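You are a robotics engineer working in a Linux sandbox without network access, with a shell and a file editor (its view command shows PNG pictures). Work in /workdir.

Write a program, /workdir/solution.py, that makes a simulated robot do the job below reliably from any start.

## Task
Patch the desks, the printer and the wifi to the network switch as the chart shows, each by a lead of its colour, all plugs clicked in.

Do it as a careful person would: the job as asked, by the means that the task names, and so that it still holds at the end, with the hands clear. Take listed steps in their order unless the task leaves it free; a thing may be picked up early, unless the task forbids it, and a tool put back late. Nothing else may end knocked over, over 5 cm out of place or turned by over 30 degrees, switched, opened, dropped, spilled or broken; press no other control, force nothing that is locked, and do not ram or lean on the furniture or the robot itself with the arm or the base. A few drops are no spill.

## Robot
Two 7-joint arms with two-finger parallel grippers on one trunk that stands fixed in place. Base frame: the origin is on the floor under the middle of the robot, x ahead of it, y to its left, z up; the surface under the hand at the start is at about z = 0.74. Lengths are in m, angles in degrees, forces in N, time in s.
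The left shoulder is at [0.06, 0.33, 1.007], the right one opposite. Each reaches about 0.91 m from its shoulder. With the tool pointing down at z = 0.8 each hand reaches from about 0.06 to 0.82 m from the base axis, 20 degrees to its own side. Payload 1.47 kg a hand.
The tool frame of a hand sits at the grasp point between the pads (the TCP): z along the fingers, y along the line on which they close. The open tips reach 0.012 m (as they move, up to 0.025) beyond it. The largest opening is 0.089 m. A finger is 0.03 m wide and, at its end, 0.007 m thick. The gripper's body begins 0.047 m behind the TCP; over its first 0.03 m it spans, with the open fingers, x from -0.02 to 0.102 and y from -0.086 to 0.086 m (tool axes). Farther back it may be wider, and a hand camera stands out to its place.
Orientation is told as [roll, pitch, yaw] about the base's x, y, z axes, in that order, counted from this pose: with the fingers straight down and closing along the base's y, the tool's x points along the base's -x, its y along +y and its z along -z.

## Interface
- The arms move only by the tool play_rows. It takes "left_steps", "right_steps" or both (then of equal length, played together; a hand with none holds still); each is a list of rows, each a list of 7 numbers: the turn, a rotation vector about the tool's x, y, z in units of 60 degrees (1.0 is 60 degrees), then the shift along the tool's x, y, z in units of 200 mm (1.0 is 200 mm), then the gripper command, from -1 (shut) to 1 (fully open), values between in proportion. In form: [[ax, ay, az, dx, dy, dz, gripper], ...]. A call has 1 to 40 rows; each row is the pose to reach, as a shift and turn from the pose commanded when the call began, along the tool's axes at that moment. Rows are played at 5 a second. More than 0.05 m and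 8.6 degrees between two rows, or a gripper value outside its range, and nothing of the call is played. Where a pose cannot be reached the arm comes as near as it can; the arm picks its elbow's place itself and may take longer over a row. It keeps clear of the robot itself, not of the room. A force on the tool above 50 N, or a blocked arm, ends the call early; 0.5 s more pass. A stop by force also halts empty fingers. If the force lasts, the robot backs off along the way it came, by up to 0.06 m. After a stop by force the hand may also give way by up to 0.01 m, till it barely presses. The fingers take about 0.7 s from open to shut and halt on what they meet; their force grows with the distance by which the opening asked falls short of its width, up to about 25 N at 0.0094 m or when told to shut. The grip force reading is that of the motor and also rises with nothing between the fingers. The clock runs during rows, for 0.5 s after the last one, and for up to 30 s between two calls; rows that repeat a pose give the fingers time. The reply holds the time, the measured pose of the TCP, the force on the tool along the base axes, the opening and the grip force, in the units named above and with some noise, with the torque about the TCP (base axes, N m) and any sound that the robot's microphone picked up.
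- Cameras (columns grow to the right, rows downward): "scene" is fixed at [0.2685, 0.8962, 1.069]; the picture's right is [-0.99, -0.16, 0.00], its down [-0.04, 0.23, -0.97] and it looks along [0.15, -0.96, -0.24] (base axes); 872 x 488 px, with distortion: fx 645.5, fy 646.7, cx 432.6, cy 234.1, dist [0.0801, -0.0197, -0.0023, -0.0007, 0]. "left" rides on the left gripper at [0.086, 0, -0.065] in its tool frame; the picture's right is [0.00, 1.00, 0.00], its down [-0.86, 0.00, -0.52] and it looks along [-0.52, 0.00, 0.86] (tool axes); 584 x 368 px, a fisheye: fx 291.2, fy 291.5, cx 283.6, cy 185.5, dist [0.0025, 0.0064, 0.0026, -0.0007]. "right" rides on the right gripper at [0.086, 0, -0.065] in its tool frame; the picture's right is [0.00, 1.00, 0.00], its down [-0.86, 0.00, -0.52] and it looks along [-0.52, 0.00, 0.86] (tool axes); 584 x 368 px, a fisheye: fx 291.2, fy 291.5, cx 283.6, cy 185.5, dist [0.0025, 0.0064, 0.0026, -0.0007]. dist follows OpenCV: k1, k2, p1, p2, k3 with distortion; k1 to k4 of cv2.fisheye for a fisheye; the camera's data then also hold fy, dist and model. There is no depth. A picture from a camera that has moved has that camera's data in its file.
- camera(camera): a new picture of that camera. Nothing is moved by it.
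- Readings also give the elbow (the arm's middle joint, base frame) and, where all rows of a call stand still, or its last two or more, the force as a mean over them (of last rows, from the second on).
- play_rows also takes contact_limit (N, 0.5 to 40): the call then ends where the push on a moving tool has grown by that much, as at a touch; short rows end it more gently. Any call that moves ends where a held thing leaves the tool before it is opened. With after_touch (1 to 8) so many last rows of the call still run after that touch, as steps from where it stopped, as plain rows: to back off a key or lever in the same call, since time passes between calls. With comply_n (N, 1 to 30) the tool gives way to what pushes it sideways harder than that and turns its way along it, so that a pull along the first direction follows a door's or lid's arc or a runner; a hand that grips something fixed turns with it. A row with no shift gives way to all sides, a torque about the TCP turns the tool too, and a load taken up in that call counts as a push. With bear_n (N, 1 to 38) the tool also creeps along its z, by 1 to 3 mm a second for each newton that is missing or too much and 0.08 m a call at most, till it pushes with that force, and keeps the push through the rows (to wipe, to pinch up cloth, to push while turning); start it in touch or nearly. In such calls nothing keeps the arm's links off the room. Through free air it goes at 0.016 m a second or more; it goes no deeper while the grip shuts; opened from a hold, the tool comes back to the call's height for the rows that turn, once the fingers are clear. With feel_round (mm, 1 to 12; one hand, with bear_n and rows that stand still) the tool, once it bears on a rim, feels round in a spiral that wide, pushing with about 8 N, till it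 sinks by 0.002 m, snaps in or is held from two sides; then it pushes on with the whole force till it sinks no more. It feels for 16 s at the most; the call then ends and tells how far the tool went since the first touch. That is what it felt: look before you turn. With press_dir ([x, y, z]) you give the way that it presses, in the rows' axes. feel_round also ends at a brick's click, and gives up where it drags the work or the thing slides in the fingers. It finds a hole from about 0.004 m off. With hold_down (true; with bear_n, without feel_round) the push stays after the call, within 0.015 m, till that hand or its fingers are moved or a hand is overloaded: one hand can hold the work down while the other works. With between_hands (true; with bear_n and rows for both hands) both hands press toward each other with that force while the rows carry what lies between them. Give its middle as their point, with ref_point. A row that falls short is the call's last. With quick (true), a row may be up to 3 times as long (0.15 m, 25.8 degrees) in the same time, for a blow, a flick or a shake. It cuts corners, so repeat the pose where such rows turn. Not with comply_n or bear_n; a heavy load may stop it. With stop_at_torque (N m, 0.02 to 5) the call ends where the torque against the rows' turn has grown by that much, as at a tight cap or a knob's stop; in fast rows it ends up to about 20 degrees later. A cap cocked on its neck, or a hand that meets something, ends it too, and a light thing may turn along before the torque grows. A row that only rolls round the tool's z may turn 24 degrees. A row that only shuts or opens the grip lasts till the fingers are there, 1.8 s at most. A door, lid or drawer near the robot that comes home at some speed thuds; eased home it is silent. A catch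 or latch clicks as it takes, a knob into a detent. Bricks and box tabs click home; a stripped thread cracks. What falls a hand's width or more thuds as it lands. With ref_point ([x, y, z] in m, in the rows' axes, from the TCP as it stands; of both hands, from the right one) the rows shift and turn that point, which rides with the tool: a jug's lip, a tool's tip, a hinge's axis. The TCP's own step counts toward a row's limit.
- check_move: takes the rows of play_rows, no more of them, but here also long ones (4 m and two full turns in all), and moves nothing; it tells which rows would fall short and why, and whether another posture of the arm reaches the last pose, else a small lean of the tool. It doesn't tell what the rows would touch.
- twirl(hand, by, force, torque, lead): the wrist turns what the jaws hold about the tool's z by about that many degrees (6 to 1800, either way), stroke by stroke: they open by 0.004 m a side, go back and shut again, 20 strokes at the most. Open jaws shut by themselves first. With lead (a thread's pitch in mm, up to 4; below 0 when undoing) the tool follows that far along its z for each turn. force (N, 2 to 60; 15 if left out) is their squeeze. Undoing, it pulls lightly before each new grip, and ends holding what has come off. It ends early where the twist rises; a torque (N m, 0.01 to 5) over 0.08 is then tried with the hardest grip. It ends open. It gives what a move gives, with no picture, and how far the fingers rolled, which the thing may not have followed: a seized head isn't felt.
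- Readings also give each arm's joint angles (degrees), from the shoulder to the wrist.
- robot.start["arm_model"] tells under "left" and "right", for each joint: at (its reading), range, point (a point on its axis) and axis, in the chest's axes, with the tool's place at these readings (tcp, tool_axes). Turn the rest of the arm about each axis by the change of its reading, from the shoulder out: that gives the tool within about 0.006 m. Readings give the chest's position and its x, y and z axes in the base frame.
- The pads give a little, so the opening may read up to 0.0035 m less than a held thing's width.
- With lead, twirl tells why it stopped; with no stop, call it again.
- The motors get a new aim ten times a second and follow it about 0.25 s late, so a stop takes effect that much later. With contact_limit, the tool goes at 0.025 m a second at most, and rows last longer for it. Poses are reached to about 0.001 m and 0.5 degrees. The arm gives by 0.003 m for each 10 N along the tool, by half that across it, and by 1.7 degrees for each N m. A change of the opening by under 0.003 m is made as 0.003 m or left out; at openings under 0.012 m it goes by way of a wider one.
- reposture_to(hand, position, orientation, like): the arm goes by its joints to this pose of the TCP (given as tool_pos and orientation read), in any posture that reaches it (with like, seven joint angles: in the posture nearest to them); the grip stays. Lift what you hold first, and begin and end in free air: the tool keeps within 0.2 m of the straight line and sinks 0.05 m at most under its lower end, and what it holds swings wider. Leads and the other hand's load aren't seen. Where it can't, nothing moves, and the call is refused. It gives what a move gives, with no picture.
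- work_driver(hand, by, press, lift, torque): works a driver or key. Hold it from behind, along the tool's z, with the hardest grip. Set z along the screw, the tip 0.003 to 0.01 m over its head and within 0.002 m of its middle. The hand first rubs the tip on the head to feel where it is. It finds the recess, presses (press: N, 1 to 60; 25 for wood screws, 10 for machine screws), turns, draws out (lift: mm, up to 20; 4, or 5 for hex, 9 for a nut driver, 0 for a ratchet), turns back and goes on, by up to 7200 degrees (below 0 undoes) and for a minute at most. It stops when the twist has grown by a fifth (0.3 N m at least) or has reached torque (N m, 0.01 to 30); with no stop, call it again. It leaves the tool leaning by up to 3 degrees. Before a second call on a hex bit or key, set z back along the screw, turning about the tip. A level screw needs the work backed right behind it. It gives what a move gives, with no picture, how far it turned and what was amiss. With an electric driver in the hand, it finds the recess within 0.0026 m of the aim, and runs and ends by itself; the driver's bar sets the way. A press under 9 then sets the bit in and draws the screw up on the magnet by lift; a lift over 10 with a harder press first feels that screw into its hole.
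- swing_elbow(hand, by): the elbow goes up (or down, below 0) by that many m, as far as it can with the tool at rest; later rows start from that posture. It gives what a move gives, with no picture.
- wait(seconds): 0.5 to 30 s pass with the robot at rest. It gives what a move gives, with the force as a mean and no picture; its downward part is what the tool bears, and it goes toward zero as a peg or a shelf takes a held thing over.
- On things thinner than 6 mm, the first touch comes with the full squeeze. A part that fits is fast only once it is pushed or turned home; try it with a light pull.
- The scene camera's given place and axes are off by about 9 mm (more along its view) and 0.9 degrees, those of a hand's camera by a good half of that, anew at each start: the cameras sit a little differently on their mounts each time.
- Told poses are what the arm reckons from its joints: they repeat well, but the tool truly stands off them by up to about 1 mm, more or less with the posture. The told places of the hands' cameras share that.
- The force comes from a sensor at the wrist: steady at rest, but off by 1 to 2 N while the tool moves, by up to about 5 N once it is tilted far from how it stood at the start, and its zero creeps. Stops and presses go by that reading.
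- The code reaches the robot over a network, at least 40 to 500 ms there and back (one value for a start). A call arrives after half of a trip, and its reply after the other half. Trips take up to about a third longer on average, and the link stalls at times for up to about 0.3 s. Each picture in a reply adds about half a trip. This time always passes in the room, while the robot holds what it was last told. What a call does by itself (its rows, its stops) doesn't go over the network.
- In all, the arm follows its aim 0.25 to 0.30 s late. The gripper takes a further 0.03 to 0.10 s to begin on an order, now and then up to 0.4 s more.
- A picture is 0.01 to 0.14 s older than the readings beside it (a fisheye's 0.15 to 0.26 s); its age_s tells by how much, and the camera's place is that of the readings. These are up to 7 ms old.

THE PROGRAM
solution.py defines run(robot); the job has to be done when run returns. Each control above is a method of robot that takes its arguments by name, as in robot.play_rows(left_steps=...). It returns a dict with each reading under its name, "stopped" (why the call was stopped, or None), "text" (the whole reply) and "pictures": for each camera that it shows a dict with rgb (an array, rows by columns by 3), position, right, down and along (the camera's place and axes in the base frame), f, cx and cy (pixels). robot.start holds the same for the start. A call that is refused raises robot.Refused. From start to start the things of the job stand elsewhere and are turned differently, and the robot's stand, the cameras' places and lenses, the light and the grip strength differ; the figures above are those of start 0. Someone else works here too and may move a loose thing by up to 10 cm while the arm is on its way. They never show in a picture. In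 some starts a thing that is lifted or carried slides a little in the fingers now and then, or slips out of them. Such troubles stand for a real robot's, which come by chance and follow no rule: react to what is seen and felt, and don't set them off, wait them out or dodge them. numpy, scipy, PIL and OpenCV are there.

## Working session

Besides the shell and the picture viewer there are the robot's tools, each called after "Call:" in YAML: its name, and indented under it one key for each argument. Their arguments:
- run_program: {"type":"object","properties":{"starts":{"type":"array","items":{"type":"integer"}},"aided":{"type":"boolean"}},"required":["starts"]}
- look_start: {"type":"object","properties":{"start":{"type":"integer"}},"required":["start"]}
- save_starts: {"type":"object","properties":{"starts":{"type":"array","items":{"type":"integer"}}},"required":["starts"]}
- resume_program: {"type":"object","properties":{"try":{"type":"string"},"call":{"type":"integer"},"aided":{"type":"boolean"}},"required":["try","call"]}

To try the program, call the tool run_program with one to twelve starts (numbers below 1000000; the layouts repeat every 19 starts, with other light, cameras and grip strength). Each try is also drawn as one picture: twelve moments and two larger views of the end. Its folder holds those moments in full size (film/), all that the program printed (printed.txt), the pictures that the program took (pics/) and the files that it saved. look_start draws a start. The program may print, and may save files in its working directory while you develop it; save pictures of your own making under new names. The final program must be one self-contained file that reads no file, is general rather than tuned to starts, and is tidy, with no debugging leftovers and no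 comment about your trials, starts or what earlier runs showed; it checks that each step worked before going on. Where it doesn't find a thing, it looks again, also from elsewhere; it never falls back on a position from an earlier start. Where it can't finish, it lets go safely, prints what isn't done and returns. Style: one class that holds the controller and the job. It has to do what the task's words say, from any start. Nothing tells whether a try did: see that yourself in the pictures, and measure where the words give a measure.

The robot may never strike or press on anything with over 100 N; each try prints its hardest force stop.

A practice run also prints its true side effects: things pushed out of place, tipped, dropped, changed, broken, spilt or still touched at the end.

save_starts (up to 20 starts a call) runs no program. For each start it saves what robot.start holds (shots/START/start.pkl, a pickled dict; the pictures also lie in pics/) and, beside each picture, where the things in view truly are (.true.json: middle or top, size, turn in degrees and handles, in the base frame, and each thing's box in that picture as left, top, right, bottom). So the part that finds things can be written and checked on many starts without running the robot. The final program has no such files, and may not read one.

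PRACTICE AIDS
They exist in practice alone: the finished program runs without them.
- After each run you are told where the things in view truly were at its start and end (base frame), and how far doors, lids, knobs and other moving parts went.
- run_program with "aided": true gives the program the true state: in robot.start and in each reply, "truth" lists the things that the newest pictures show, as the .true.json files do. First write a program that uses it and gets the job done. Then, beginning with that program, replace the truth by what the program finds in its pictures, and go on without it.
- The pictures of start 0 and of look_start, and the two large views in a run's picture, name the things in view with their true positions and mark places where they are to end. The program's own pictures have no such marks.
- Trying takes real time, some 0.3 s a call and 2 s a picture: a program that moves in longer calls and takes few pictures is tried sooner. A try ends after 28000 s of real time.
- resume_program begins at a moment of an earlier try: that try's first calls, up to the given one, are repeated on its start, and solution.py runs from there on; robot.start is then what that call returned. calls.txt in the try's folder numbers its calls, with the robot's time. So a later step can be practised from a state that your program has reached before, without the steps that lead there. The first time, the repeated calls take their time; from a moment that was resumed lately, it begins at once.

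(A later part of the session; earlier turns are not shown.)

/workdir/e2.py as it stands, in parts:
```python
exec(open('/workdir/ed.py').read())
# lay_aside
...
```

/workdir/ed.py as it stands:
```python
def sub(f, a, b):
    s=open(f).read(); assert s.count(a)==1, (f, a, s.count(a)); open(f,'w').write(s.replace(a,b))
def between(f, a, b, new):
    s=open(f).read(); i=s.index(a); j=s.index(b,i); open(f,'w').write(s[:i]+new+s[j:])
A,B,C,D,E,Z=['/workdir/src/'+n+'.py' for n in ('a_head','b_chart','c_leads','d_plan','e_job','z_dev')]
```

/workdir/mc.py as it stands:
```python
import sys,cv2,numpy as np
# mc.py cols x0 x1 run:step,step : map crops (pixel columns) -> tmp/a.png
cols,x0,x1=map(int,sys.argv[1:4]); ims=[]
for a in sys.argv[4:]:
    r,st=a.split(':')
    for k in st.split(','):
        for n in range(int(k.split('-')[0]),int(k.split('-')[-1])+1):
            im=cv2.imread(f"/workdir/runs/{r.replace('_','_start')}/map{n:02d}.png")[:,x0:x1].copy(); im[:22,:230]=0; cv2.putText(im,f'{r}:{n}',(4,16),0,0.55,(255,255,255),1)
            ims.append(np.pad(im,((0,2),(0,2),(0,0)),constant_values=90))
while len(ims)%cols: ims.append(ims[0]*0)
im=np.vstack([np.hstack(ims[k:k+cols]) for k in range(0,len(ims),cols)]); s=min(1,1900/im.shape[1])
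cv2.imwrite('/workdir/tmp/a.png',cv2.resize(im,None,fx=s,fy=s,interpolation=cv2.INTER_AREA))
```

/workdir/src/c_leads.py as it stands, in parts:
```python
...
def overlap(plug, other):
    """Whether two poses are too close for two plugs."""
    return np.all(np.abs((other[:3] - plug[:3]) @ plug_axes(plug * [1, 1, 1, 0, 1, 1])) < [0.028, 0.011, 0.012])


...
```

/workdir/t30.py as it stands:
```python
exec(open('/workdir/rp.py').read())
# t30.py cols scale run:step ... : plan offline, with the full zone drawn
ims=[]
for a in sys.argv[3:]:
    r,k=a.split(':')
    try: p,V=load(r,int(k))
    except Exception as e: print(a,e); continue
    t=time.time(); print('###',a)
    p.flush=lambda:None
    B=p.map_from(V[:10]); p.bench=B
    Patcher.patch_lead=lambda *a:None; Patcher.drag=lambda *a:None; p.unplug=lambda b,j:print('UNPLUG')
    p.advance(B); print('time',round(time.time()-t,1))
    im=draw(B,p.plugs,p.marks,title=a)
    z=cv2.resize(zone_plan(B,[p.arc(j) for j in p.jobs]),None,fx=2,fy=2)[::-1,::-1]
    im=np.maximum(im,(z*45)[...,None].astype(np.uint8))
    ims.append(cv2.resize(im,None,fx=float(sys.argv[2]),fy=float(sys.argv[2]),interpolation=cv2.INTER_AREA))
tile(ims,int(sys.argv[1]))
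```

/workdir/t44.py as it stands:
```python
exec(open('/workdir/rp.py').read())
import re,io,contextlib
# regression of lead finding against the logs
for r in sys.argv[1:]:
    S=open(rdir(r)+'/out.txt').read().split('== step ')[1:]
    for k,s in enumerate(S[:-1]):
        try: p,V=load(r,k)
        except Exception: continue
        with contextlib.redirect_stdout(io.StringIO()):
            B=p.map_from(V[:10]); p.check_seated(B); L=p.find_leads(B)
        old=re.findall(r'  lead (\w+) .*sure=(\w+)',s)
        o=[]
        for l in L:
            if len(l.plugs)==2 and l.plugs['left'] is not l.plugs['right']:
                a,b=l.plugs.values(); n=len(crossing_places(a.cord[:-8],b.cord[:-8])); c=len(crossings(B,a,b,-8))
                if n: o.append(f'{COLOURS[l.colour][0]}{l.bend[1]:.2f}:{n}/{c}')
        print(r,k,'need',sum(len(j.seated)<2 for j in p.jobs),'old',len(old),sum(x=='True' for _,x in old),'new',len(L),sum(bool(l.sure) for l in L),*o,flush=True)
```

View /workdir/tmp/a.png

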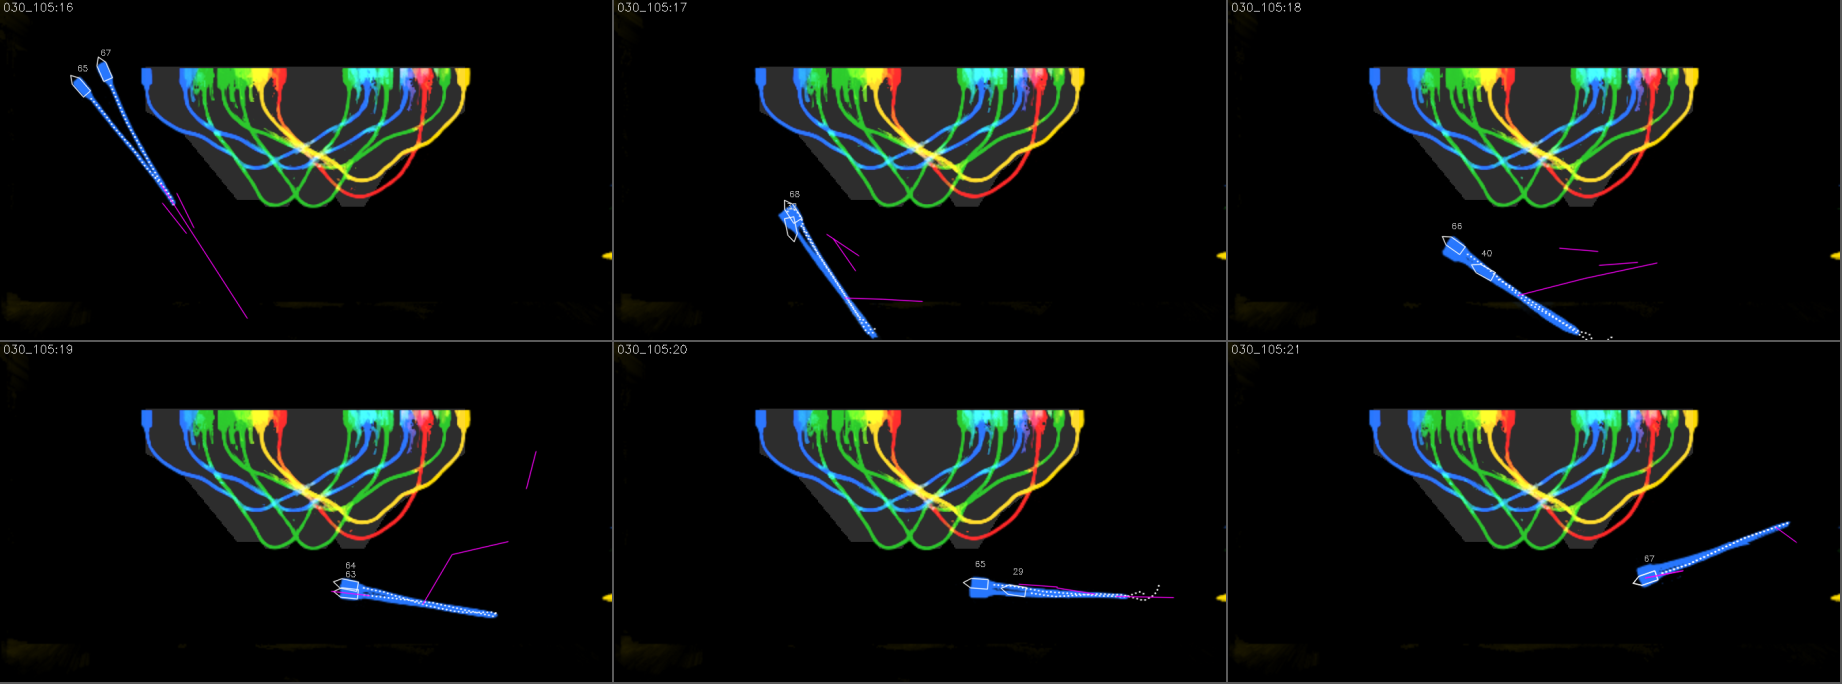

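```bash
cd /workdir && python3 - <<'E'
exec(open('/workdir/ed.py').read())
sub(C,"[0.028, 0.011, 0.012]","[0.028, 0.0085, 0.012]")
sub('/workdir/t30.py',"    p.flush=lambda:None\n","    p.flush=lambda:None; p.moves=p.moves or eval(os.environ.get('MOVES','[]'))\n")
E
MOVES="[(0,'bend')]" python3 t30.py 3 0.68 030_105:17 030_105:18 030_105:19 030_105:20 030_105:21 030_105:22 | grep -E "###|PATCH|DRAG|Error" | cut -c1-190
```

```text
### 030_105:17
  DRAG swingl blue {hold={hand=left pose=[0.3644 0.2008 0.7769 0.0 0.0 35.6] opening=0.0200 core=0.0080 index=9 cost=0.8496} route=([0.3644 0.2008 0.8269 0.0 0.0 35.6], [0.3526 0.2147 0.8269
### 030_105:18
  DRAG swingl blue {hold={hand=left pose=[0.3350 0.1064 0.7752 0.0 0.0 55.1] opening=0.0140 core=0.0080 index=9 cost=1.4126} route=([0.3350 0.1064 0.8252 0.0 0.0 55.1], [0.3399 0.1494 0.8252
### 030_105:19
  DRAG swingr blue {hold={hand=right pose=[0.3616 -0.1219 0.7808 0.0 0.0 -106.0] opening=0.0200 core=0.0080 index=15 cost=2.3350} route=([0.3616 -0.1219 0.8308 0.0 0.0 -106.0], [0.4348 -0.16
### 030_105:20
  DRAG swingr blue {hold={hand=right pose=[0.3774 -0.1725 0.7735 0.0 0.0 -94.3] opening=0.0200 core=0.0080 index=19 cost=3.7744} route=([0.3774 -0.1725 0.8235 0.0 0.0 -94.3], [0.4323 -0.1970
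### 030_105:21
  DRAG swingl blue {hold={hand=left pose=[0.4314 -0.2004 0.7760 0.0 0.0 115.1] opening=0.0200 core=0.0080 index=11 cost=1.4207} route=([0.4314 -0.2004 0.8260 0.0 0.0 115.1], [0.4189 -0.2061 
### 030_105:22
  DRAG swingr blue {hold={hand=right pose=[0.5144 -0.2514 0.7759 0.0 0.0 -45.9] opening=0.0140 core=0.0080 index=13 cost=2.0421} route=([0.5144 -0.2514 0.8259 0.0 0.0 -45.9], [0.5025 -0.2102
```

View /workdir/tmp/a.png

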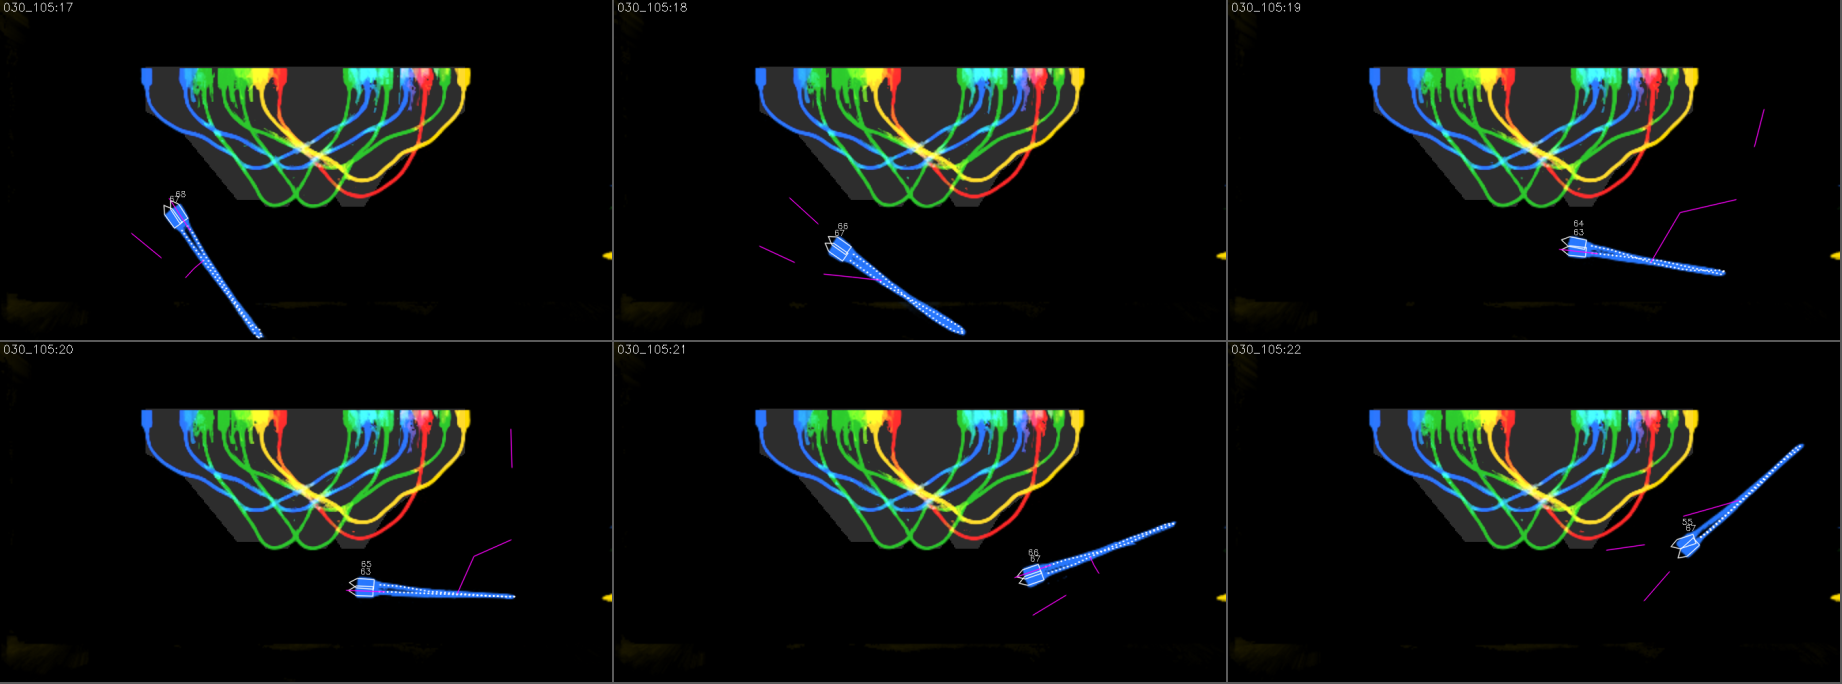

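```bash
cd /workdir && (timeout 570 python3 t44.py 030_112 030_96 030_104 > tmp/k1.txt 2>&1 & timeout 570 python3 t44.py 030_108 030_110 030_97 > tmp/k2.txt 2>&1; wait); wc -l tmp/k1.txt tmp/k2.txt; cat tmp/k1.txt tmp/k2.txt | awk '$6!=$9 || $7!=$10 || $4!=$10'
```

```text
  71 tmp/k1.txt
  71 tmp/k2.txt
 142 total
030_108 12 need 6 old 6 4 new 6 4
030_108 13 need 6 old 6 4 new 6 4
030_108 14 need 6 old 6 4 new 6 4
030_108 15 need 5 old 5 4 new 5 4
030_108 18 need 5 old 5 3 new 5 3
030_110 0 need 8 old 8 6 new 8 6 b0.46:1/1 b-0.04:3/3 g-0.06:1/1
030_110 1 need 7 old 7 5 new 7 5 b0.46:1/0 b-0.05:2/2
030_110 2 need 7 old 7 5 new 7 5 b0.46:1/0 b-0.04:1/1 g-0.07:1/1
030_110 3 need 6 old 6 4 new 6 4 b0.46:1/1 b-0.04:1/0
030_110 4 need 6 old 6 4 new 6 4 b0.45:1/1 b0.02:1/1
030_110 5 need 6 old 6 4 new 6 4 b0.00:1/0 b0.47:1/0
030_110 6 need 5 old 5 3 new 5 3 b0.45:1/1 g-0.06:1/1
030_97 2 need 8 old 8 6 new 8 6
030_97 3 need 8 old 8 6 new 8 6
030_97 4 need 7 old 7 5 new 7 5
030_97 5 need 6 old 6 4 new 6 4
030_97 6 need 6 old 6 4 new 6 4
030_97 7 need 5 old 5 3 new 5 3
030_97 8 need 5 old 5 3 new 5 3
030_97 9 need 5 old 5 3 new 5 3
030_97 10 need 5 old 5 3 new 5 3
030_97 11 need 4 old 4 2 new 4 2
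030_97 12 need 4 old 4 2 new 4 2
030_97 13 need 3 old 3 1 new 3 1
030_97 14 need 3 old 3 1 new 3 1
030_97 15 need 2 old 2 0 new 2 0
030_97 16 need 2 old 2 0 new 2 0
```

```bash
cd /workdir && cat build.sh && ./build.sh && cp -r src old/src_031 && python3 -c "import ast;ast.parse(open('solution.py').read())" && df -h /workdir | tail -1 && du -sh runs
```

```text
#!/bin/bash
# ./build.sh [final]
cd /workdir
cat src/[a-y]_*.py > tmp/final.py
if [ "$1" = final ]; then cp tmp/final.py solution.py; else cat tmp/final.py src/z_dev.py > solution.py; fi
cat tmp/final.py src/z_dev.py > tmp/dev.py
python3 -m py_compile solution.py && wc -l solution.py
1891 solution.py
/dev/vda        252G   12G   70G  15% /
10G	runs
```

Call:
run_program:
  starts: [114,124,131,127,117,118,119,122,126,128,130]

```text
start 114: the program ran to its end; ended at 1686 s after 1056 calls; force stops 0; side effects: none; picture: runs/031_start114/film.png
truly, at the start (base frame, m): blue patch lead middle [0.292, 0.064, 0.743]; blue plug middle [0.411, 0.107, 0.746], turned -79.0 degrees; blue plug middle [0.419, 0.068, 0.746], turned -79.0 degrees; blue patch lead middle [0.31, -0.146, 0.743]; blue plug middle [0.432, -0.162, 0.746], turned -107.0 degrees; blue plug middle [0.434, -0.178, 0.746], turned -100.0 degrees; blue patch lead middle [0.338, 0.355, 0.743]; blue plug middle [0.463, 0.361, 0.746], turned -94.0 degrees; blue plug middle [0.463, 0.343, 0.746], turned -88.0 degrees; green patch lead middle [0.34, 0.0, 0.748]; green plug middle [0.457, -0.039, 0.747], turned 77.0 degrees; green plug middle [0.435, -0.078, 0.746], turned 45.0 degrees; green patch lead middle [0.399, 0.152, 0.743]; green plug middle [0.524, 0.135, 0.746], turned -104.0 degrees; green plug middle [0.514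, 0.096, 0.746], turned -104.0 degrees; green patch lead middle [0.463, -0.289, 0.743]
truly, at the end (base frame, m): blue patch lead middle [0.45, 0.063, 0.762]; blue plug middle [0.538, 0.227, 0.78], turned -89.0 degrees; blue plug middle [0.538, -0.098, 0.78], turned -92.0 degrees; blue patch lead middle [0.45, 0.12, 0.766]; blue plug middle [0.538, 0.283, 0.78], turned -89.0 degrees; blue plug middle [0.538, -0.043, 0.78], turned -91.0 degrees; blue patch lead middle [0.429, 0.133, 0.768]; blue plug middle [0.538, 0.255, 0.78], turned -90.0 degrees; blue plug middle [0.538, 0.013, 0.781], turned -90.0 degrees; green patch lead middle [0.469, 0.008, 0.767]; green plug middle [0.538, 0.17, 0.78], turned 92.0 degrees; green plug middle [0.538, -0.154, 0.78], turned 88.0 degrees; green patch lead middle [0.425, 0.039, 0.764]; green plug middle [0.538, 0.143, 0.78], turned -89.0 degrees; green plug middle [0.538, -0.071, 0.78], turned -91.0 degrees; green patch lead middle [0.425, 0.092, 0.764]
END steps=19 seated=16 t=1685.7 real=2848 cpu=199

start 124: the program ran to its end; ended at 1665 s after 984 calls; force stops 0; side effects: none; picture: runs/031_start124/film.png
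truly, at the start (base frame, m): blue patch lead middle [0.419, 0.067, 0.743]; blue plug middle [0.541, 0.105, 0.746], turned -81.0 degrees; blue plug middle [0.546, 0.066, 0.746], turned -82.0 degrees; blue patch lead middle [0.407, -0.217, 0.743]; blue plug middle [0.499, -0.13, 0.746], turned -55.0 degrees; blue plug middle [0.522, -0.163, 0.746], turned -55.0 degrees; blue patch lead middle [0.528, 0.296, 0.758]; blue plug middle [0.621, 0.379, 0.748], turned -138.0 degrees; blue plug middle [0.643, 0.346, 0.747], turned -71.0 degrees; green patch lead middle [0.452, -0.074, 0.743]; green plug middle [0.577, -0.048, 0.746], turned -87.0 degrees; green plug middle [0.579, -0.088, 0.746], turned -87.0 degrees; green patch lead middle [0.432, 0.143, 0.743]; green plug middle [0.553, 0.181, 0.746], turned -81.0 degrees; green plug middle [0.559, 0.142, 0.746], turned -81.0 degrees; green patch lead middle [0.537, -0.258, 0.743]
truly, at the end (base frame, m): blue patch lead middle [0.551, 0.064, 0.764]; blue plug middle [0.638, 0.227, 0.78], turned -89.0 degrees; blue plug middle [0.638, -0.098, 0.78], turned -91.0 degrees; blue patch lead middle [0.55, 0.12, 0.765]; blue plug middle [0.638, 0.283, 0.78], turned -89.0 degrees; blue plug middle [0.637, -0.042, 0.78], turned -91.0 degrees; blue patch lead middle [0.545, 0.134, 0.773]; blue plug middle [0.638, 0.255, 0.779], turned 91.0 degrees; blue plug middle [0.638, 0.014, 0.78], turned 88.0 degrees; green patch lead middle [0.551, 0.009, 0.761]; green plug middle [0.638, 0.171, 0.78], turned -89.0 degrees; green plug middle [0.638, -0.154, 0.78], turned -91.0 degrees; green patch lead middle [0.525, 0.036, 0.762]; green plug middle [0.638, 0.143, 0.78], turned -89.0 degrees; green plug middle [0.638, -0.07, 0.78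], turned -90.0 degrees; green patch lead middle [0.525, 0.091, 0.764]
END steps=17 seated=16 t=1664.5 real=2527 cpu=162

start 131: the program ran to its end; ended at 2635 s after 1504 calls; force stops 0; side effects: none; picture: runs/031_start131/film.png
truly, at the start (base frame, m): blue patch lead middle [0.427, 0.137, 0.743]; blue plug middle [0.554, 0.145, 0.746], turned -95.0 degrees; blue plug middle [0.55, 0.105, 0.746], turned -95.0 degrees; blue patch lead middle [0.46, -0.111, 0.744]; blue plug middle [0.587, -0.093, 0.746], turned -89.0 degrees; blue plug middle [0.584, -0.132, 0.746], turned -92.0 degrees; blue patch lead middle [0.416, 0.455, 0.743]; blue plug middle [0.532, 0.404, 0.746], turned -123.0 degrees; blue plug middle [0.51, 0.37, 0.746], turned -123.0 degrees; green patch lead middle [0.494, -0.006, 0.743]; green plug middle [0.621, -0.003, 0.746], turned -98.0 degrees; green plug middle [0.616, -0.043, 0.746], turned -98.0 degrees; green patch lead middle [0.501, 0.178, 0.743]; green plug middle [0.62, 0.193, 0.746], turned -78.0 degrees; green plug middle [0.628, 0.154, 0.746], turned -79.0 degrees; green patch lead middle [0.461, -0.166, 0.744]
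truly, at the end (base frame, m): blue patch lead middle [0.58, 0.183, 0.76]; blue plug middle [0.688, 0.305, 0.78], turned -89.0 degrees; blue plug middle [0.688, 0.064, 0.78], turned -91.0 degrees; blue patch lead middle [0.599, 0.171, 0.759]; blue plug middle [0.688, 0.333, 0.78], turned -88.0 degrees; blue plug middle [0.687, 0.008, 0.78], turned -93.0 degrees; blue patch lead middle [0.599, 0.113, 0.761]; blue plug middle [0.688, 0.277, 0.78], turned -88.0 degrees; blue plug middle [0.688, -0.049, 0.779], turned -90.0 degrees; green patch lead middle [0.599, 0.058, 0.763]; green plug middle [0.687, 0.22, 0.78], turned -87.0 degrees; green plug middle [0.688, -0.104, 0.78], turned -92.0 degrees; green patch lead middle [0.575, 0.095, 0.766]; green plug middle [0.688, 0.193, 0.781], turned -90.0 degrees; green plug middle [0.688, -0.02, 0.78], turned -90.0 degrees; green patch lead middle [0.58, 0.133, 0.762]
END steps=33 seated=16 t=2634.9 real=3848 cpu=338

start 127: the program ran to its end; ended at 2637 s after 1493 calls; force stops 0; side effects: none; picture: runs/031_start127/film.png
truly, at the start (base frame, m): blue patch lead middle [0.367, 0.151, 0.748]; blue plug middle [0.48, 0.096, 0.747], turned -126.0 degrees; blue plug middle [0.447, 0.047, 0.748], turned -136.0 degrees; blue patch lead middle [0.472, -0.178, 0.743]; blue plug middle [0.594, -0.143, 0.746], turned -83.0 degrees; blue plug middle [0.599, -0.182, 0.746], turned -83.0 degrees; blue patch lead middle [0.529, 0.339, 0.743]; blue plug middle [0.653, 0.365, 0.746], turned -87.0 degrees; blue plug middle [0.655, 0.325, 0.746], turned -87.0 degrees; green patch lead middle [0.429, -0.068, 0.743]; green plug middle [0.554, -0.05, 0.746], turned -91.0 degrees; green plug middle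 [0.554, -0.09, 0.746], turned -91.0 degrees; green patch lead middle [0.432, 0.139, 0.746]; green plug middle [0.55, 0.123, 0.747], turned -107.0 degrees; green plug middle [0.56, 0.143, 0.746], turned -84.0 degrees; green patch lead middle [0.43, -0.26, 0.743]
truly, at the end (base frame, m): blue patch lead middle [0.55, 0.064, 0.766]; blue plug middle [0.638, 0.227, 0.78], turned -88.0 degrees; blue plug middle [0.638, -0.098, 0.78], turned -92.0 degrees; blue patch lead middle [0.552, 0.121, 0.759]; blue plug middle [0.638, 0.283, 0.78], turned -88.0 degrees; blue plug middle [0.638, -0.042, 0.78], turned -92.0 degrees; blue patch lead middle [0.529, 0.131, 0.765]; blue plug middle [0.638, 0.255, 0.78], turned -88.0 degrees; blue plug middle [0.638, 0.014, 0.78], turned -92.0 degrees; green patch lead middle [0.548, 0.009, 0.768]; green plug middle [0.638, 0.171, 0.78], turned -88.0 degrees; green plug middle [0.638, -0.154, 0.78], turned -91.0 degrees; green patch lead middle [0.519, 0.187, 0.753]; green plug middle [0.389, 0.159, 0.746], turned -85.0 degrees; green plug middle [0.484, 0.313, 0.747], turned -108.0 degrees; green patch lead middle [0.524, 0.097, 0.764]
END steps=40 seated=14 t=2637.1 real=3937 cpu=429

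start 117: the program ran to its end; ended at 1502 s after 935 calls; force stops 0; side effects: none; picture: runs/031_start117/film.png
truly, at the start (base frame, m): blue patch lead middle [0.462, 0.081, 0.743]; blue plug middle [0.585, 0.116, 0.746], turned -83.0 degrees; blue plug middle [0.589, 0.077, 0.746], turned -80.0 degrees; blue patch lead middle [0.463, -0.17, 0.743]; blue plug middle [0.587, -0.141, 0.746], turned -86.0 degrees; blue plug middle [0.59, -0.181, 0.746], turned -86.0 degrees; blue patch lead middle [0.387, 0.311, 0.743]; blue plug middle [0.493, 0.382, 0.746], turned -65.0 degrees; blue plug middle [0.51, 0.345, 0.746], turned -65.0 degrees; green patch lead middle [0.442, -0.04, 0.744]; green plug middle [0.562, -0.061, 0.746], turned -110.0 degrees; green plug middle [0.56, -0.098, 0.746], turned -110.0 degrees; green patch lead middle [0.459, 0.185, 0.743]; green plug middle [0.586, 0.195, 0.746], turned -95.0 degrees; green plug middle [0.582, 0.155, 0.746], turned -93.0 degrees; green patch lead middle [0.528, -0.219, 0.743]
truly, at the end (base frame, m): blue patch lead middle [0.551, 0.064, 0.763]; blue plug middle [0.638, 0.227, 0.779], turned -88.0 degrees; blue plug middle [0.638, -0.098, 0.78], turned -90.0 degrees; blue patch lead middle [0.55, 0.119, 0.764]; blue plug middle [0.638, 0.283, 0.78], turned -88.0 degrees; blue plug middle [0.638, -0.042, 0.78], turned -91.0 degrees; blue patch lead middle [0.53, 0.133, 0.764]; blue plug middle [0.638, 0.255, 0.78], turned -89.0 degrees; blue plug middle [0.638, 0.014, 0.78], turned -90.0 degrees; green patch lead middle [0.551, 0.009, 0.761]; green plug middle [0.638, 0.171, 0.78], turned -89.0 degrees; green plug middle [0.637, -0.154, 0.78], turned -92.0 degrees; green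 patch lead middle [0.525, 0.035, 0.763]; green plug middle [0.638, 0.143, 0.78], turned -90.0 degrees; green plug middle [0.638, -0.07, 0.78], turned -90.0 degrees; green patch lead middle [0.526, 0.082, 0.766]
END steps=18 seated=16 t=1501.5 real=2297 cpu=189

start 118: the program ran to its end; ended at 1601 s after 929 calls; force stops 0; side effects: none; picture: runs/031_start118/film.png
truly, at the start (base frame, m): blue patch lead middle [0.486, 0.079, 0.743]; blue plug middle [0.61, 0.106, 0.746], turned -86.0 degrees; blue plug middle [0.612, 0.066, 0.746], turned -86.0 degrees; blue patch lead middle [0.477, -0.161, 0.743]; blue plug middle [0.603, -0.145, 0.746], turned -91.0 degrees; blue plug middle [0.602, -0.185, 0.746], turned -92.0 degrees; blue patch lead middle [0.559, 0.42, 0.743]; blue plug middle [0.677, 0.374, 0.746], turned -120.0 degrees; blue plug middle [0.657, 0.34, 0.746], turned -120.0 degrees; green patch lead middle [0.429, -0.068, 0.743]; green plug middle [0.556, -0.067, 0.746], turned -99.0 degrees; green plug middle [0.55, -0.106, 0.746], turned -99.0 degrees; green patch lead middle [0.431, 0.17, 0.743]; green plug middle [0.554, 0.202, 0.746], turned -84.0 degrees; green plug middle [0.558, 0.163, 0.746], turned -84.0 degrees; green patch lead middle [0.525, -0.306, 0.743]
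truly, at the end (base frame, m): blue patch lead middle [0.55, 0.063, 0.765]; blue plug middle [0.638, 0.227, 0.78], turned -88.0 degrees; blue plug middle [0.638, -0.098, 0.78], turned -91.0 degrees; blue patch lead middle [0.551, 0.12, 0.763]; blue plug middle [0.638, 0.283, 0.78], turned -89.0 degrees; blue plug middle [0.638, -0.042, 0.78], turned -92.0 degrees; blue patch lead middle [0.53, 0.13, 0.766]; blue plug middle [0.638, 0.255, 0.78], turned -90.0 degrees; blue plug middle [0.638, 0.013, 0.78], turned -90.0 degrees; green patch lead middle [0.525, 0.091, 0.763]; green plug middle [0.638, 0.199, 0.78], turned -90.0 degrees; green plug middle [0.638, -0.014, 0.78], turned -90.0 degrees; green patch lead middle [0.549, 0.008, 0.76]; green plug middle [0.637, 0.171, 0.78], turned -89.0 degrees; green plug middle [0.638, -0.154, 0.78], turned -91.0 degrees; green patch lead middle [0.525, 0.036, 0.764]
END steps=18 seated=16 t=1601.3 real=2393 cpu=172

start 119: the program ran to its end; ended at 1654 s after 909 calls; force stops 0; side effects: none; picture: runs/031_start119/film.png
truly, at the start (base frame, m): blue patch lead middle [0.444, 0.12, 0.744]; blue plug middle [0.566, 0.164, 0.746], turned -79.0 degrees; blue plug middle [0.568, 0.125, 0.746], turned -78.0 degrees; blue patch lead middle [0.447, -0.102, 0.743]; blue plug middle [0.572, -0.078, 0.746], turned -88.0 degrees; blue plug middle [0.573, -0.118, 0.746], turned -88.0 degrees; blue patch lead middle [0.394, 0.454, 0.743]; blue plug middle [0.507, 0.397, 0.746], turned -125.0 degrees; blue plug middle [0.484, 0.364, 0.746], turned -126.0 degrees; green patch lead middle [0.458, -0.006, 0.743]; green plug middle [0.584, 0.007, 0.746], turned -94.0 degrees; green plug middle [0.582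, -0.033, 0.746], turned -94.0 degrees; green patch lead middle [0.442, 0.235, 0.743]; green plug middle [0.569, 0.242, 0.746], turned -96.0 degrees; green plug middle [0.565, 0.202, 0.746], turned -96.0 degrees; green patch lead middle [0.503, -0.204, 0.743]
truly, at the end (base frame, m): blue patch lead middle [0.552, 0.114, 0.761]; blue plug middle [0.638, 0.277, 0.78], turned -89.0 degrees; blue plug middle [0.638, -0.048, 0.78], turned -91.0 degrees; blue patch lead middle [0.551, 0.17, 0.764]; blue plug middle [0.638, 0.333, 0.78], turned -89.0 degrees; blue plug middle [0.638, 0.008, 0.78], turned -91.0 degrees; blue patch lead middle [0.529, 0.183, 0.765]; blue plug middle [0.637, 0.305, 0.78], turned -89.0 degrees; blue plug middle [0.637, 0.064, 0.78], turned -90.0 degrees; green patch lead middle [0.55, 0.059, 0.763]; green plug middle [0.638, 0.221, 0.78], turned -89.0 degrees; green plug middle [0.638, -0.104, 0.78], turned -92.0 degrees; green patch lead middle [0.525, 0.086, 0.763]; green plug middle [0.638, 0.193, 0.78], turned -89.0 degrees; green plug middle [0.638, -0.02, 0.78], turned -90.0 degrees; green patch lead middle [0.524, 0.142, 0.765]
END steps=17 seated=16 t=1653.4 real=2412 cpu=187

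start 122: the program ran to its end; ended at 1649 s after 873 calls; force stops 0; side effects: none; picture: runs/031_start122/film.png
truly, at the start (base frame, m): blue patch lead middle [0.291, 0.147, 0.743]; blue plug middle [0.415, 0.181, 0.746], turned -83.0 degrees; blue plug middle [0.416, 0.126, 0.746], turned -90.0 degrees; blue patch lead middle [0.449, -0.272, 0.743]; blue plug middle [0.553, -0.199, 0.746], turned -64.0 degrees; blue plug middle [0.57, -0.235, 0.746], turned -64.0 degrees; blue patch lead middle [0.377, 0.349, 0.743]; blue plug middle [0.486, 0.414, 0.746], turned -68.0 degrees; blue plug middle [0.501, 0.377, 0.746], turned -68.0 degrees; green patch lead middle [0.311, 0.017, 0.747]; green plug middle [0.435, -0.017, 0.747], turned -114.0 degrees; green plug middle [0.414, -0.056, 0.747], turned -116.0 degrees; green patch lead middle [0.365, 0.128, 0.744]; green plug middle [0.488, 0.161, 0.746], turned -81.0 degrees; green plug middle [0.491, 0.122, 0.746], turned -85.0 degrees; green patch lead middle [0.307, -0.151, 0.743]
truly, at the end (base frame, m): blue patch lead middle [0.45, 0.169, 0.77]; blue plug middle [0.538, 0.333, 0.78], turned -89.0 degrees; blue plug middle [0.538, 0.008, 0.78], turned -91.0 degrees; blue patch lead middle [0.449, 0.113, 0.772]; blue plug middle [0.538, 0.277, 0.78], turned -88.0 degrees; blue plug middle [0.538, -0.048, 0.78], turned -91.0 degrees; blue patch lead middle [0.428, 0.183, 0.77]; blue plug middle [0.538, 0.305, 0.78], turned -89.0 degrees; blue plug middle [0.538, 0.063, 0.78], turned -90.0 degrees; green patch lead middle [0.449, 0.058, 0.765]; green plug middle [0.538, 0.221, 0.78], turned -89.0 degrees; green plug middle [0.538, -0.104, 0.78], turned -91.0 degrees; green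 patch lead middle [0.425, 0.086, 0.763]; green plug middle [0.538, 0.193, 0.78], turned -89.0 degrees; green plug middle [0.538, -0.02, 0.78], turned -91.0 degrees; green patch lead middle [0.425, 0.142, 0.761]
END steps=16 seated=16 t=1649.1 real=2627 cpu=148

start 126: the program ran to its end; ended at 1714 s after 1080 calls; force stops 0; side effects: none; picture: runs/031_start126/film.png
truly, at the start (base frame, m): blue patch lead middle [0.334, 0.085, 0.743]; blue plug middle [0.457, 0.114, 0.746], turned -85.0 degrees; blue plug middle [0.46, 0.075, 0.746], turned -86.0 degrees; blue patch lead middle [0.366, -0.17, 0.744]; blue plug middle [0.49, -0.145, 0.746], turned -84.0 degrees; blue plug middle [0.493, -0.183, 0.746], turned -89.0 degrees; blue patch lead middle [0.454, 0.291, 0.746]; blue plug middle [0.546, 0.374, 0.746], turned -50.0 degrees; blue plug middle [0.571, 0.343, 0.746], turned -50.0 degrees; green patch lead middle [0.346, -0.072, 0.746]; green plug middle [0.466, -0.044, 0.75], turned 108.0 degrees; green plug middle [0.471, -0.073, 0.746], turned 88.0 degrees; green patch lead middle [0.337, 0.173, 0.743]; green plug middle [0.463, 0.194, 0.746], turned -89.0 degrees; green plug middle [0.463, 0.154, 0.746], turned -90.0 degrees; green patch lead middle [0.362, -0.231, 0.743]
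truly, at the end (base frame, m): blue patch lead middle [0.45, 0.063, 0.761]; blue plug middle [0.538, 0.227, 0.78], turned -88.0 degrees; blue plug middle [0.538, -0.098, 0.78], turned -92.0 degrees; blue patch lead middle [0.451, 0.12, 0.761]; blue plug middle [0.538, 0.283, 0.78], turned -88.0 degrees; blue plug middle [0.538, -0.042, 0.78], turned -91.0 degrees; blue patch lead middle [0.43, 0.139, 0.767]; blue plug middle [0.538, 0.255, 0.78], turned -89.0 degrees; blue plug middle [0.538, 0.014, 0.78], turned -91.0 degrees; green patch lead middle [0.425, 0.037, 0.764]; green plug middle [0.538, 0.143, 0.78], turned -90.0 degrees; green plug middle [0.537, -0.071, 0.78], turned -90.0 degrees; green patch lead middle [0.449, 0.007, 0.762]; green plug middle [0.538, 0.171, 0.78], turned -88.0 degrees; green plug middle [0.538, -0.154, 0.779], turned -92.0 degrees; green patch lead middle [0.425, 0.092, 0.761]
END steps=22 seated=16 t=1713.7 real=3001 cpu=211

start 128: the program ran to its end; ended at 1905 s after 946 calls; force stops 0; side effects: none; picture: runs/031_start128/film.png
truly, at the start (base frame, m): blue patch lead middle [0.348, 0.092, 0.743]; blue plug middle [0.473, 0.116, 0.746], turned -88.0 degrees; blue plug middle [0.474, 0.076, 0.746], turned -88.0 degrees; blue patch lead middle [0.346, -0.171, 0.743]; blue plug middle [0.469, -0.141, 0.746], turned -85.0 degrees; blue plug middle [0.473, -0.181, 0.746], turned -85.0 degrees; blue patch lead middle [0.332, 0.354, 0.743]; blue plug middle [0.458, 0.355, 0.746], turned -98.0 degrees; blue plug middle [0.453, 0.315, 0.746], turned -98.0 degrees; green patch lead middle [0.316, -0.105, 0.743]; green plug middle [0.429, -0.048, 0.746], turned -72.0 degrees; green plug middle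 [0.442, -0.086, 0.746], turned -72.0 degrees; green patch lead middle [0.328, 0.184, 0.743]; green plug middle [0.455, 0.194, 0.746], turned -95.0 degrees; green plug middle [0.451, 0.154, 0.746], turned -95.0 degrees; green patch lead middle [0.443, -0.283, 0.743]
truly, at the end (base frame, m): blue patch lead middle [0.451, 0.064, 0.762]; blue plug middle [0.538, 0.227, 0.78], turned -88.0 degrees; blue plug middle [0.538, -0.098, 0.779], turned -92.0 degrees; blue patch lead middle [0.452, 0.12, 0.76]; blue plug middle [0.538, 0.283, 0.78], turned -89.0 degrees; blue plug middle [0.538, -0.042, 0.78], turned -92.0 degrees; blue patch lead middle [0.429, 0.133, 0.766]; blue plug middle [0.538, 0.255, 0.78], turned -89.0 degrees; blue plug middle [0.537, 0.014, 0.78], turned -90.0 degrees; green patch lead middle [0.45, 0.007, 0.761]; green plug middle [0.538, 0.171, 0.779], turned -88.0 degrees; green plug middle [0.538, -0.154, 0.78], turned -91.0 degrees; green patch lead middle [0.425, 0.093, 0.761]; green plug middle [0.538, 0.199, 0.78], turned -89.0 degrees; green plug middle [0.538, -0.014, 0.78], turned -91.0 degrees; green patch lead middle [0.424, 0.037, 0.766]
END steps=18 seated=16 t=1904.3 real=2994 cpu=182

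start 130: the program ran to its end; ended at 1489 s after 877 calls; force stops 0; side effects: none; picture: runs/031_start130/film.png
truly, at the start (base frame, m): blue patch lead middle [0.271, 0.103, 0.745]; blue plug middle [0.398, 0.08, 0.746], turned -108.0 degrees; blue plug middle [0.38, 0.04, 0.746], turned -109.0 degrees; blue patch lead middle [0.296, -0.174, 0.743]; blue plug middle [0.418, -0.139, 0.746], turned -82.0 degrees; blue plug middle [0.422, -0.173, 0.746], turned -80.0 degrees; blue patch lead middle [0.437, 0.364, 0.743]; blue plug middle [0.564, 0.366, 0.746], turned -98.0 degrees; blue plug middle [0.558, 0.326, 0.746], turned -98.0 degrees; green patch lead middle [0.392, -0.105, 0.743]; green plug middle [0.494, -0.116, 0.746], turned -69.0 degrees; green plug middle [0.508, -0.154, 0.746], turned -69.0 degrees; green patch lead middle [0.368, 0.141, 0.743]; green plug middle [0.494, 0.17, 0.746], turned -85.0 degrees; green plug middle [0.493, 0.13, 0.746], turned -86.0 degrees; green patch lead middle [0.349, -0.212, 0.746]
truly, at the end (base frame, m): blue patch lead middle [0.45, 0.064, 0.764]; blue plug middle [0.538, 0.227, 0.78], turned -89.0 degrees; blue plug middle [0.538, -0.098, 0.78], turned -92.0 degrees; blue patch lead middle [0.45, 0.12, 0.768]; blue plug middle [0.538, 0.283, 0.78], turned -89.0 degrees; blue plug middle [0.538, -0.042, 0.78], turned -91.0 degrees; blue patch lead middle [0.429, 0.134, 0.77]; blue plug middle [0.538, 0.255, 0.78], turned -90.0 degrees; blue plug middle [0.538, 0.013, 0.781], turned -90.0 degrees; green patch lead middle [0.436, 0.116, 0.767]; green plug middle [0.537, 0.199, 0.78], turned -89.0 degrees; green plug middle [0.538, -0.015, 0.78], turned -90.0 degrees; green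 patch lead middle [0.45, 0.008, 0.764]; green plug middle [0.538, 0.171, 0.78], turned -89.0 degrees; green plug middle [0.538, -0.154, 0.78], turned -91.0 degrees; green patch lead middle [0.425, 0.036, 0.762]
END steps=16 seated=16 t=1489.3 real=2522 cpu=160
```

```bash
cd /workdir && python3 sm.py 031_127 | cut -c1-220; python3 sm.py 031_131 | cut -c1-220
```

```text
##### 031_127
0 s0 unweavelB lk-1(0.48,0.10)>(0.50,0.28,12)c-10 w14.8
1 s0 unweaverG rk9(0.48,0.15)>(0.42,0.03,-74)c-8. w4.3
2 s0 unweaverG rk7(0.43,0.03)>(0.41,0.02,-87)c-8. w4.1
3 s0 unweaverG rk9(0.42,0.03)>(0.40,0.02,-98)c-6. w4.3
4 s0 unweaverG rk9(0.40,0.02)>(0.42,0.04,-87)c-3. w4.3
5 s0 unweaverG rk7(0.43,0.02)>(0.40,0.01,-98)c-0. w4.1
6 s0 drawG lk-19(0.44,0.11)>(0.40,0.16,-17)c4.9 w4.3
7 s0 drawB rk-9(0.41,-0.16)>(0.36,-0.12,-0)c1.2 w4.3
8 s0 PATCHB0 L(0.54,-0.13,z6,h-1) w14.5 fp(0.53,-0.17,h-9) R(0.53,-0.17,z7,h-9) w14.5 ok ok
9 s2 drawR lk7(0.44,-0.06)>(0.32,-0.00,165)c3.6 w4.1
10 s2 swingrR rk13(0.40,-0.02)>(0.35,-0.08,-44)c3.0 w4.3
11 s2 PATCHR7 L(0.48,-0.03,z6,h-4) w14.5 fp(0.42,-0.15,h-40) R(0.42,-0.15,z6,h-40) w14.8 ok ok
12 s4 miss:g drawG lk-21(0.41,0.16)>(0.35,0.18,-15)c2.3 w4.3
13 s4 miss:g swinglY lk7(0.41,0.25)>(0.36,0.34,40)c2.9 w4.3
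14 s4 miss:g PATCHY6 L(0.41,0.38,z7,h39) w14.5 fp(0.47,0.21,h-9) R(0.47,0.21,z7,h-9) w14.5 ok ok
15 s6 miss:g swingrB lk3(0.43,0.13)>(0.41,0.08,-27)c1.3 w4.1
16 s6 miss:g drawB lk-15(0.33,0.20)>(0.25,0.12,23)c3.0 w4.3
17 s6 miss:g swingrB lk5(0.37,0.07)>(0.37,0.05,-8)c4.6 w4.3
18 s6 miss:g PATCHB2 R(0.42,0.04,z6,h-12) w14.5 fp(0.38,0.19,h30) L(0.38,0.19,z7,h30) w14.5 ok ok
19 s8 miss:g drawG rk-9(0.35,-0.10)>(0.28,-0.20,8)c5.2 w4.3
20 s8 swinglG lk3(0.39,-0.10)>(0.41,0.10,53)c1.6 w4.3
21 s8 PATCHG4 L(0.43,0.13,z6,h52) w14.5 fp(0.48,-0.15,h-37) R(0.48,-0.15,z6,h-37) w14.5 ok ok
22 s10 swinglG rk3(0.51,-0.24)>(0.39,-0.01,-109)c1.9 w4.3
23 s10 PATCHG3 L(0.40,0.02,z6,h73) w14.5 fp(0.54,-0.23,h-20) R(0.54,-0.23,z6,h-20) w14.5 ok ok
24 s12 drawB lk-7(0.45,0.36)>(0.27,0.18,35)c4.8 w4.3
25 s12 PATCHB1 R(0.45,0.23,z6,h32) w14.5 fp(0.44,0.28,h32) L(0.44,0.28,z7,h32) w14.8 ok ok
26 s14 drawG lk5(0.46,0.04)>(0.46,0.30,104)c10. w4.1 snag
27 s14 drawG lk-3(0.39,0.10)>(0.42,0.11,177)c16. w4.3
28 s14 drawG lk-19(0.42,0.11)>(0.42,0.26,42)c15. w6.4
29 s14 drawG lk-5(0.49,0.24)>(0.54,0.37,149)c22. w4.3 snag
30 s14 drawG lk19(0.54,0.26)>(0.56,0.21,83)c28. w4.1
31 s14 drawG lk-16(0.52,0.16)>(0.51,0.11,119)c43. w0.0
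32 s14 NOadvance
33 s14 drawG rk10(0.53,0.18)>(0.53,0.13,-125)c46. w0.0
34 s14 drawG lk16(0.54,0.21)>(0.55,0.16,68)c48. w5.2 snag
35 s14 NOadvance
36 s14 NOadvance
37 s14 NOadvance
38 s14 NOadvance
39 s14 NOadvance
40 s14 NOadvance END steps=40 seated=14 t=2637.1 real=3937 cpu=429
##### 031_131
0 s0 unweaverB rk3(0.54,-0.13)>(0.53,-0.18,-16)c-8. w4.3
1 s0 PATCHB0 R(0.56,-0.20,z6,h-18) w14.4 fp(0.58,-0.09,h3) L(0.58,-0.09,z6,h3) w14.4 ok ok
2 s2 swingrG rk5(0.48,0.05)>(0.44,-0.06,-98)c7.7 w0.0
3 s2 swingrB lk3(0.47,0.39)>(0.47,0.19,118)c3.2 w4.3
4 s2 swinglB lk3(0.53,0.38)>(0.52,0.41,27)c2.4 w4.3
5 s2 drawB lk5(0.36,0.31)>(0.31,0.36,126)c5.2 w4.3
6 s2 PATCHB2 L(0.52,0.39,z6,h1) w14.4 fp(0.44,0.21,h-55) R(0.44,0.21,z6,h-55) w14.4 ok ok
7 s4 swingrG rk7(0.49,0.06)>(0.45,-0.05,-98)c8.1 w0.0
8 s4 unweaverG rk9(0.49,0.08)>(0.56,0.07,-64)c6.5 w4.3
9 s4 drawG lk-6(0.52,0.18)>(0.42,0.33,104)c12. w4.0
10 s4 drawB lk-9(0.36,0.17)>(0.30,0.11,26)c4.5 w4.0
11 s4 PATCHB1 R(0.49,0.15,z6,h24) w14.4 fp(0.47,0.18,h27) L(0.47,0.18,z6,h27) w14.4 ok ok
12 s6 miss:g drawG lk9(0.43,-0.00)>(0.35,-0.00,168)c1.5 w4.3
13 s6 PATCHG4 L(0.54,0.02,z7,h-6) w14.4 fp(0.53,-0.05,h-19) R(0.53,-0.05,z7,h-19) w14.4 x2 ok ok
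14 s8 swingrG lk3(0.48,0.28)>(0.44,0.26,97)c4.1 w4.0
15 s8 swingrG lk3(0.44,0.26)>(0.42,0.26,87)c7.3 w4.0
16 s8 PATCHG3 LF(0.54,0.27,z7,h-88) w14.4 fp(0.41,0.22,h-97) R(0.41,0.22,z9,h-97) w14.8 ok NOpush_home NOinsert LAY_ASIDE
17 s9 miss:g UNPLUG w14.8 POP LAY_ASIDE
18 s8 drawG lk-7(0.38,0.13)>(0.34,0.12,50)c2.3 w4.3
19 s8 swinglG lk-1(0.46,0.26)>(0.52,0.26,5)c7.7 w14.8
20 s8 swingrG lk9(0.47,0.07)>(0.50,-0.02,-39)c8.0 w4.0
21 s8 drawG lk9(0.41,0.03)>(0.36,-0.04,190)c3.8 w4.3
22 s8 miss:g PATCHG3 R(0.54,-0.05,z8,h-9) w14.8 fp(0.44,0.16,h29) L(0.44,0.16,z7,h29) w14.8 ok ok
23 s10 miss:g drawG lk-8(0.41,0.13)>(0.25,0.08,29)c5.7 w4.3 snag
24 s10 miss:r drawR lk8(0.45,0.05)>(0.34,-0.03,192)c3.7 w4.3
25 s10 swinglR lk19(0.40,0.01)>(0.36,0.06,50)c4.9 w0.0
26 s10 swingrR rk15(0.40,-0.01)>(0.40,-0.03,4)c5.2 w4.3
27 s10 PATCHR7 R(0.52,-0.03,z7,h-3) w14.4 fp(0.53,0.06,h22) L(0.53,0.06,z8,h22) w15.1 ok x15 ok
28 s12 drawY lk-9(0.52,0.35)>(0.32,0.19,24)c10. w4.3
29 s12 swingrY lk3(0.43,0.25)>(0.44,0.23,4)c2.3 w4.3
30 s12 PATCHY6 R(0.48,0.23,z6,h-10) w14.8 fp(0.47,0.29,h-2) L(0.47,0.29,z7,h-2) w14.4 ok ok
31 s14 drawG rk9(0.36,0.07)>(0.34,-0.04,-139)c4.6 w4.3
32 s14 PATCHG5 RF(0.48,0.07,z6,h53) w14.8 fp(0.43,0.11,h56) L(0.43,0.11,z6,h56) w14.4 ok ok
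33 s16 NOadvance END steps=33 seated=16 t=2634.9 real=3848 cpu=338
```

```bash
cd /workdir && python3 mc.py 4 150 650 031_127:0-7,12,13,14,15
```

```text
(no output)
```

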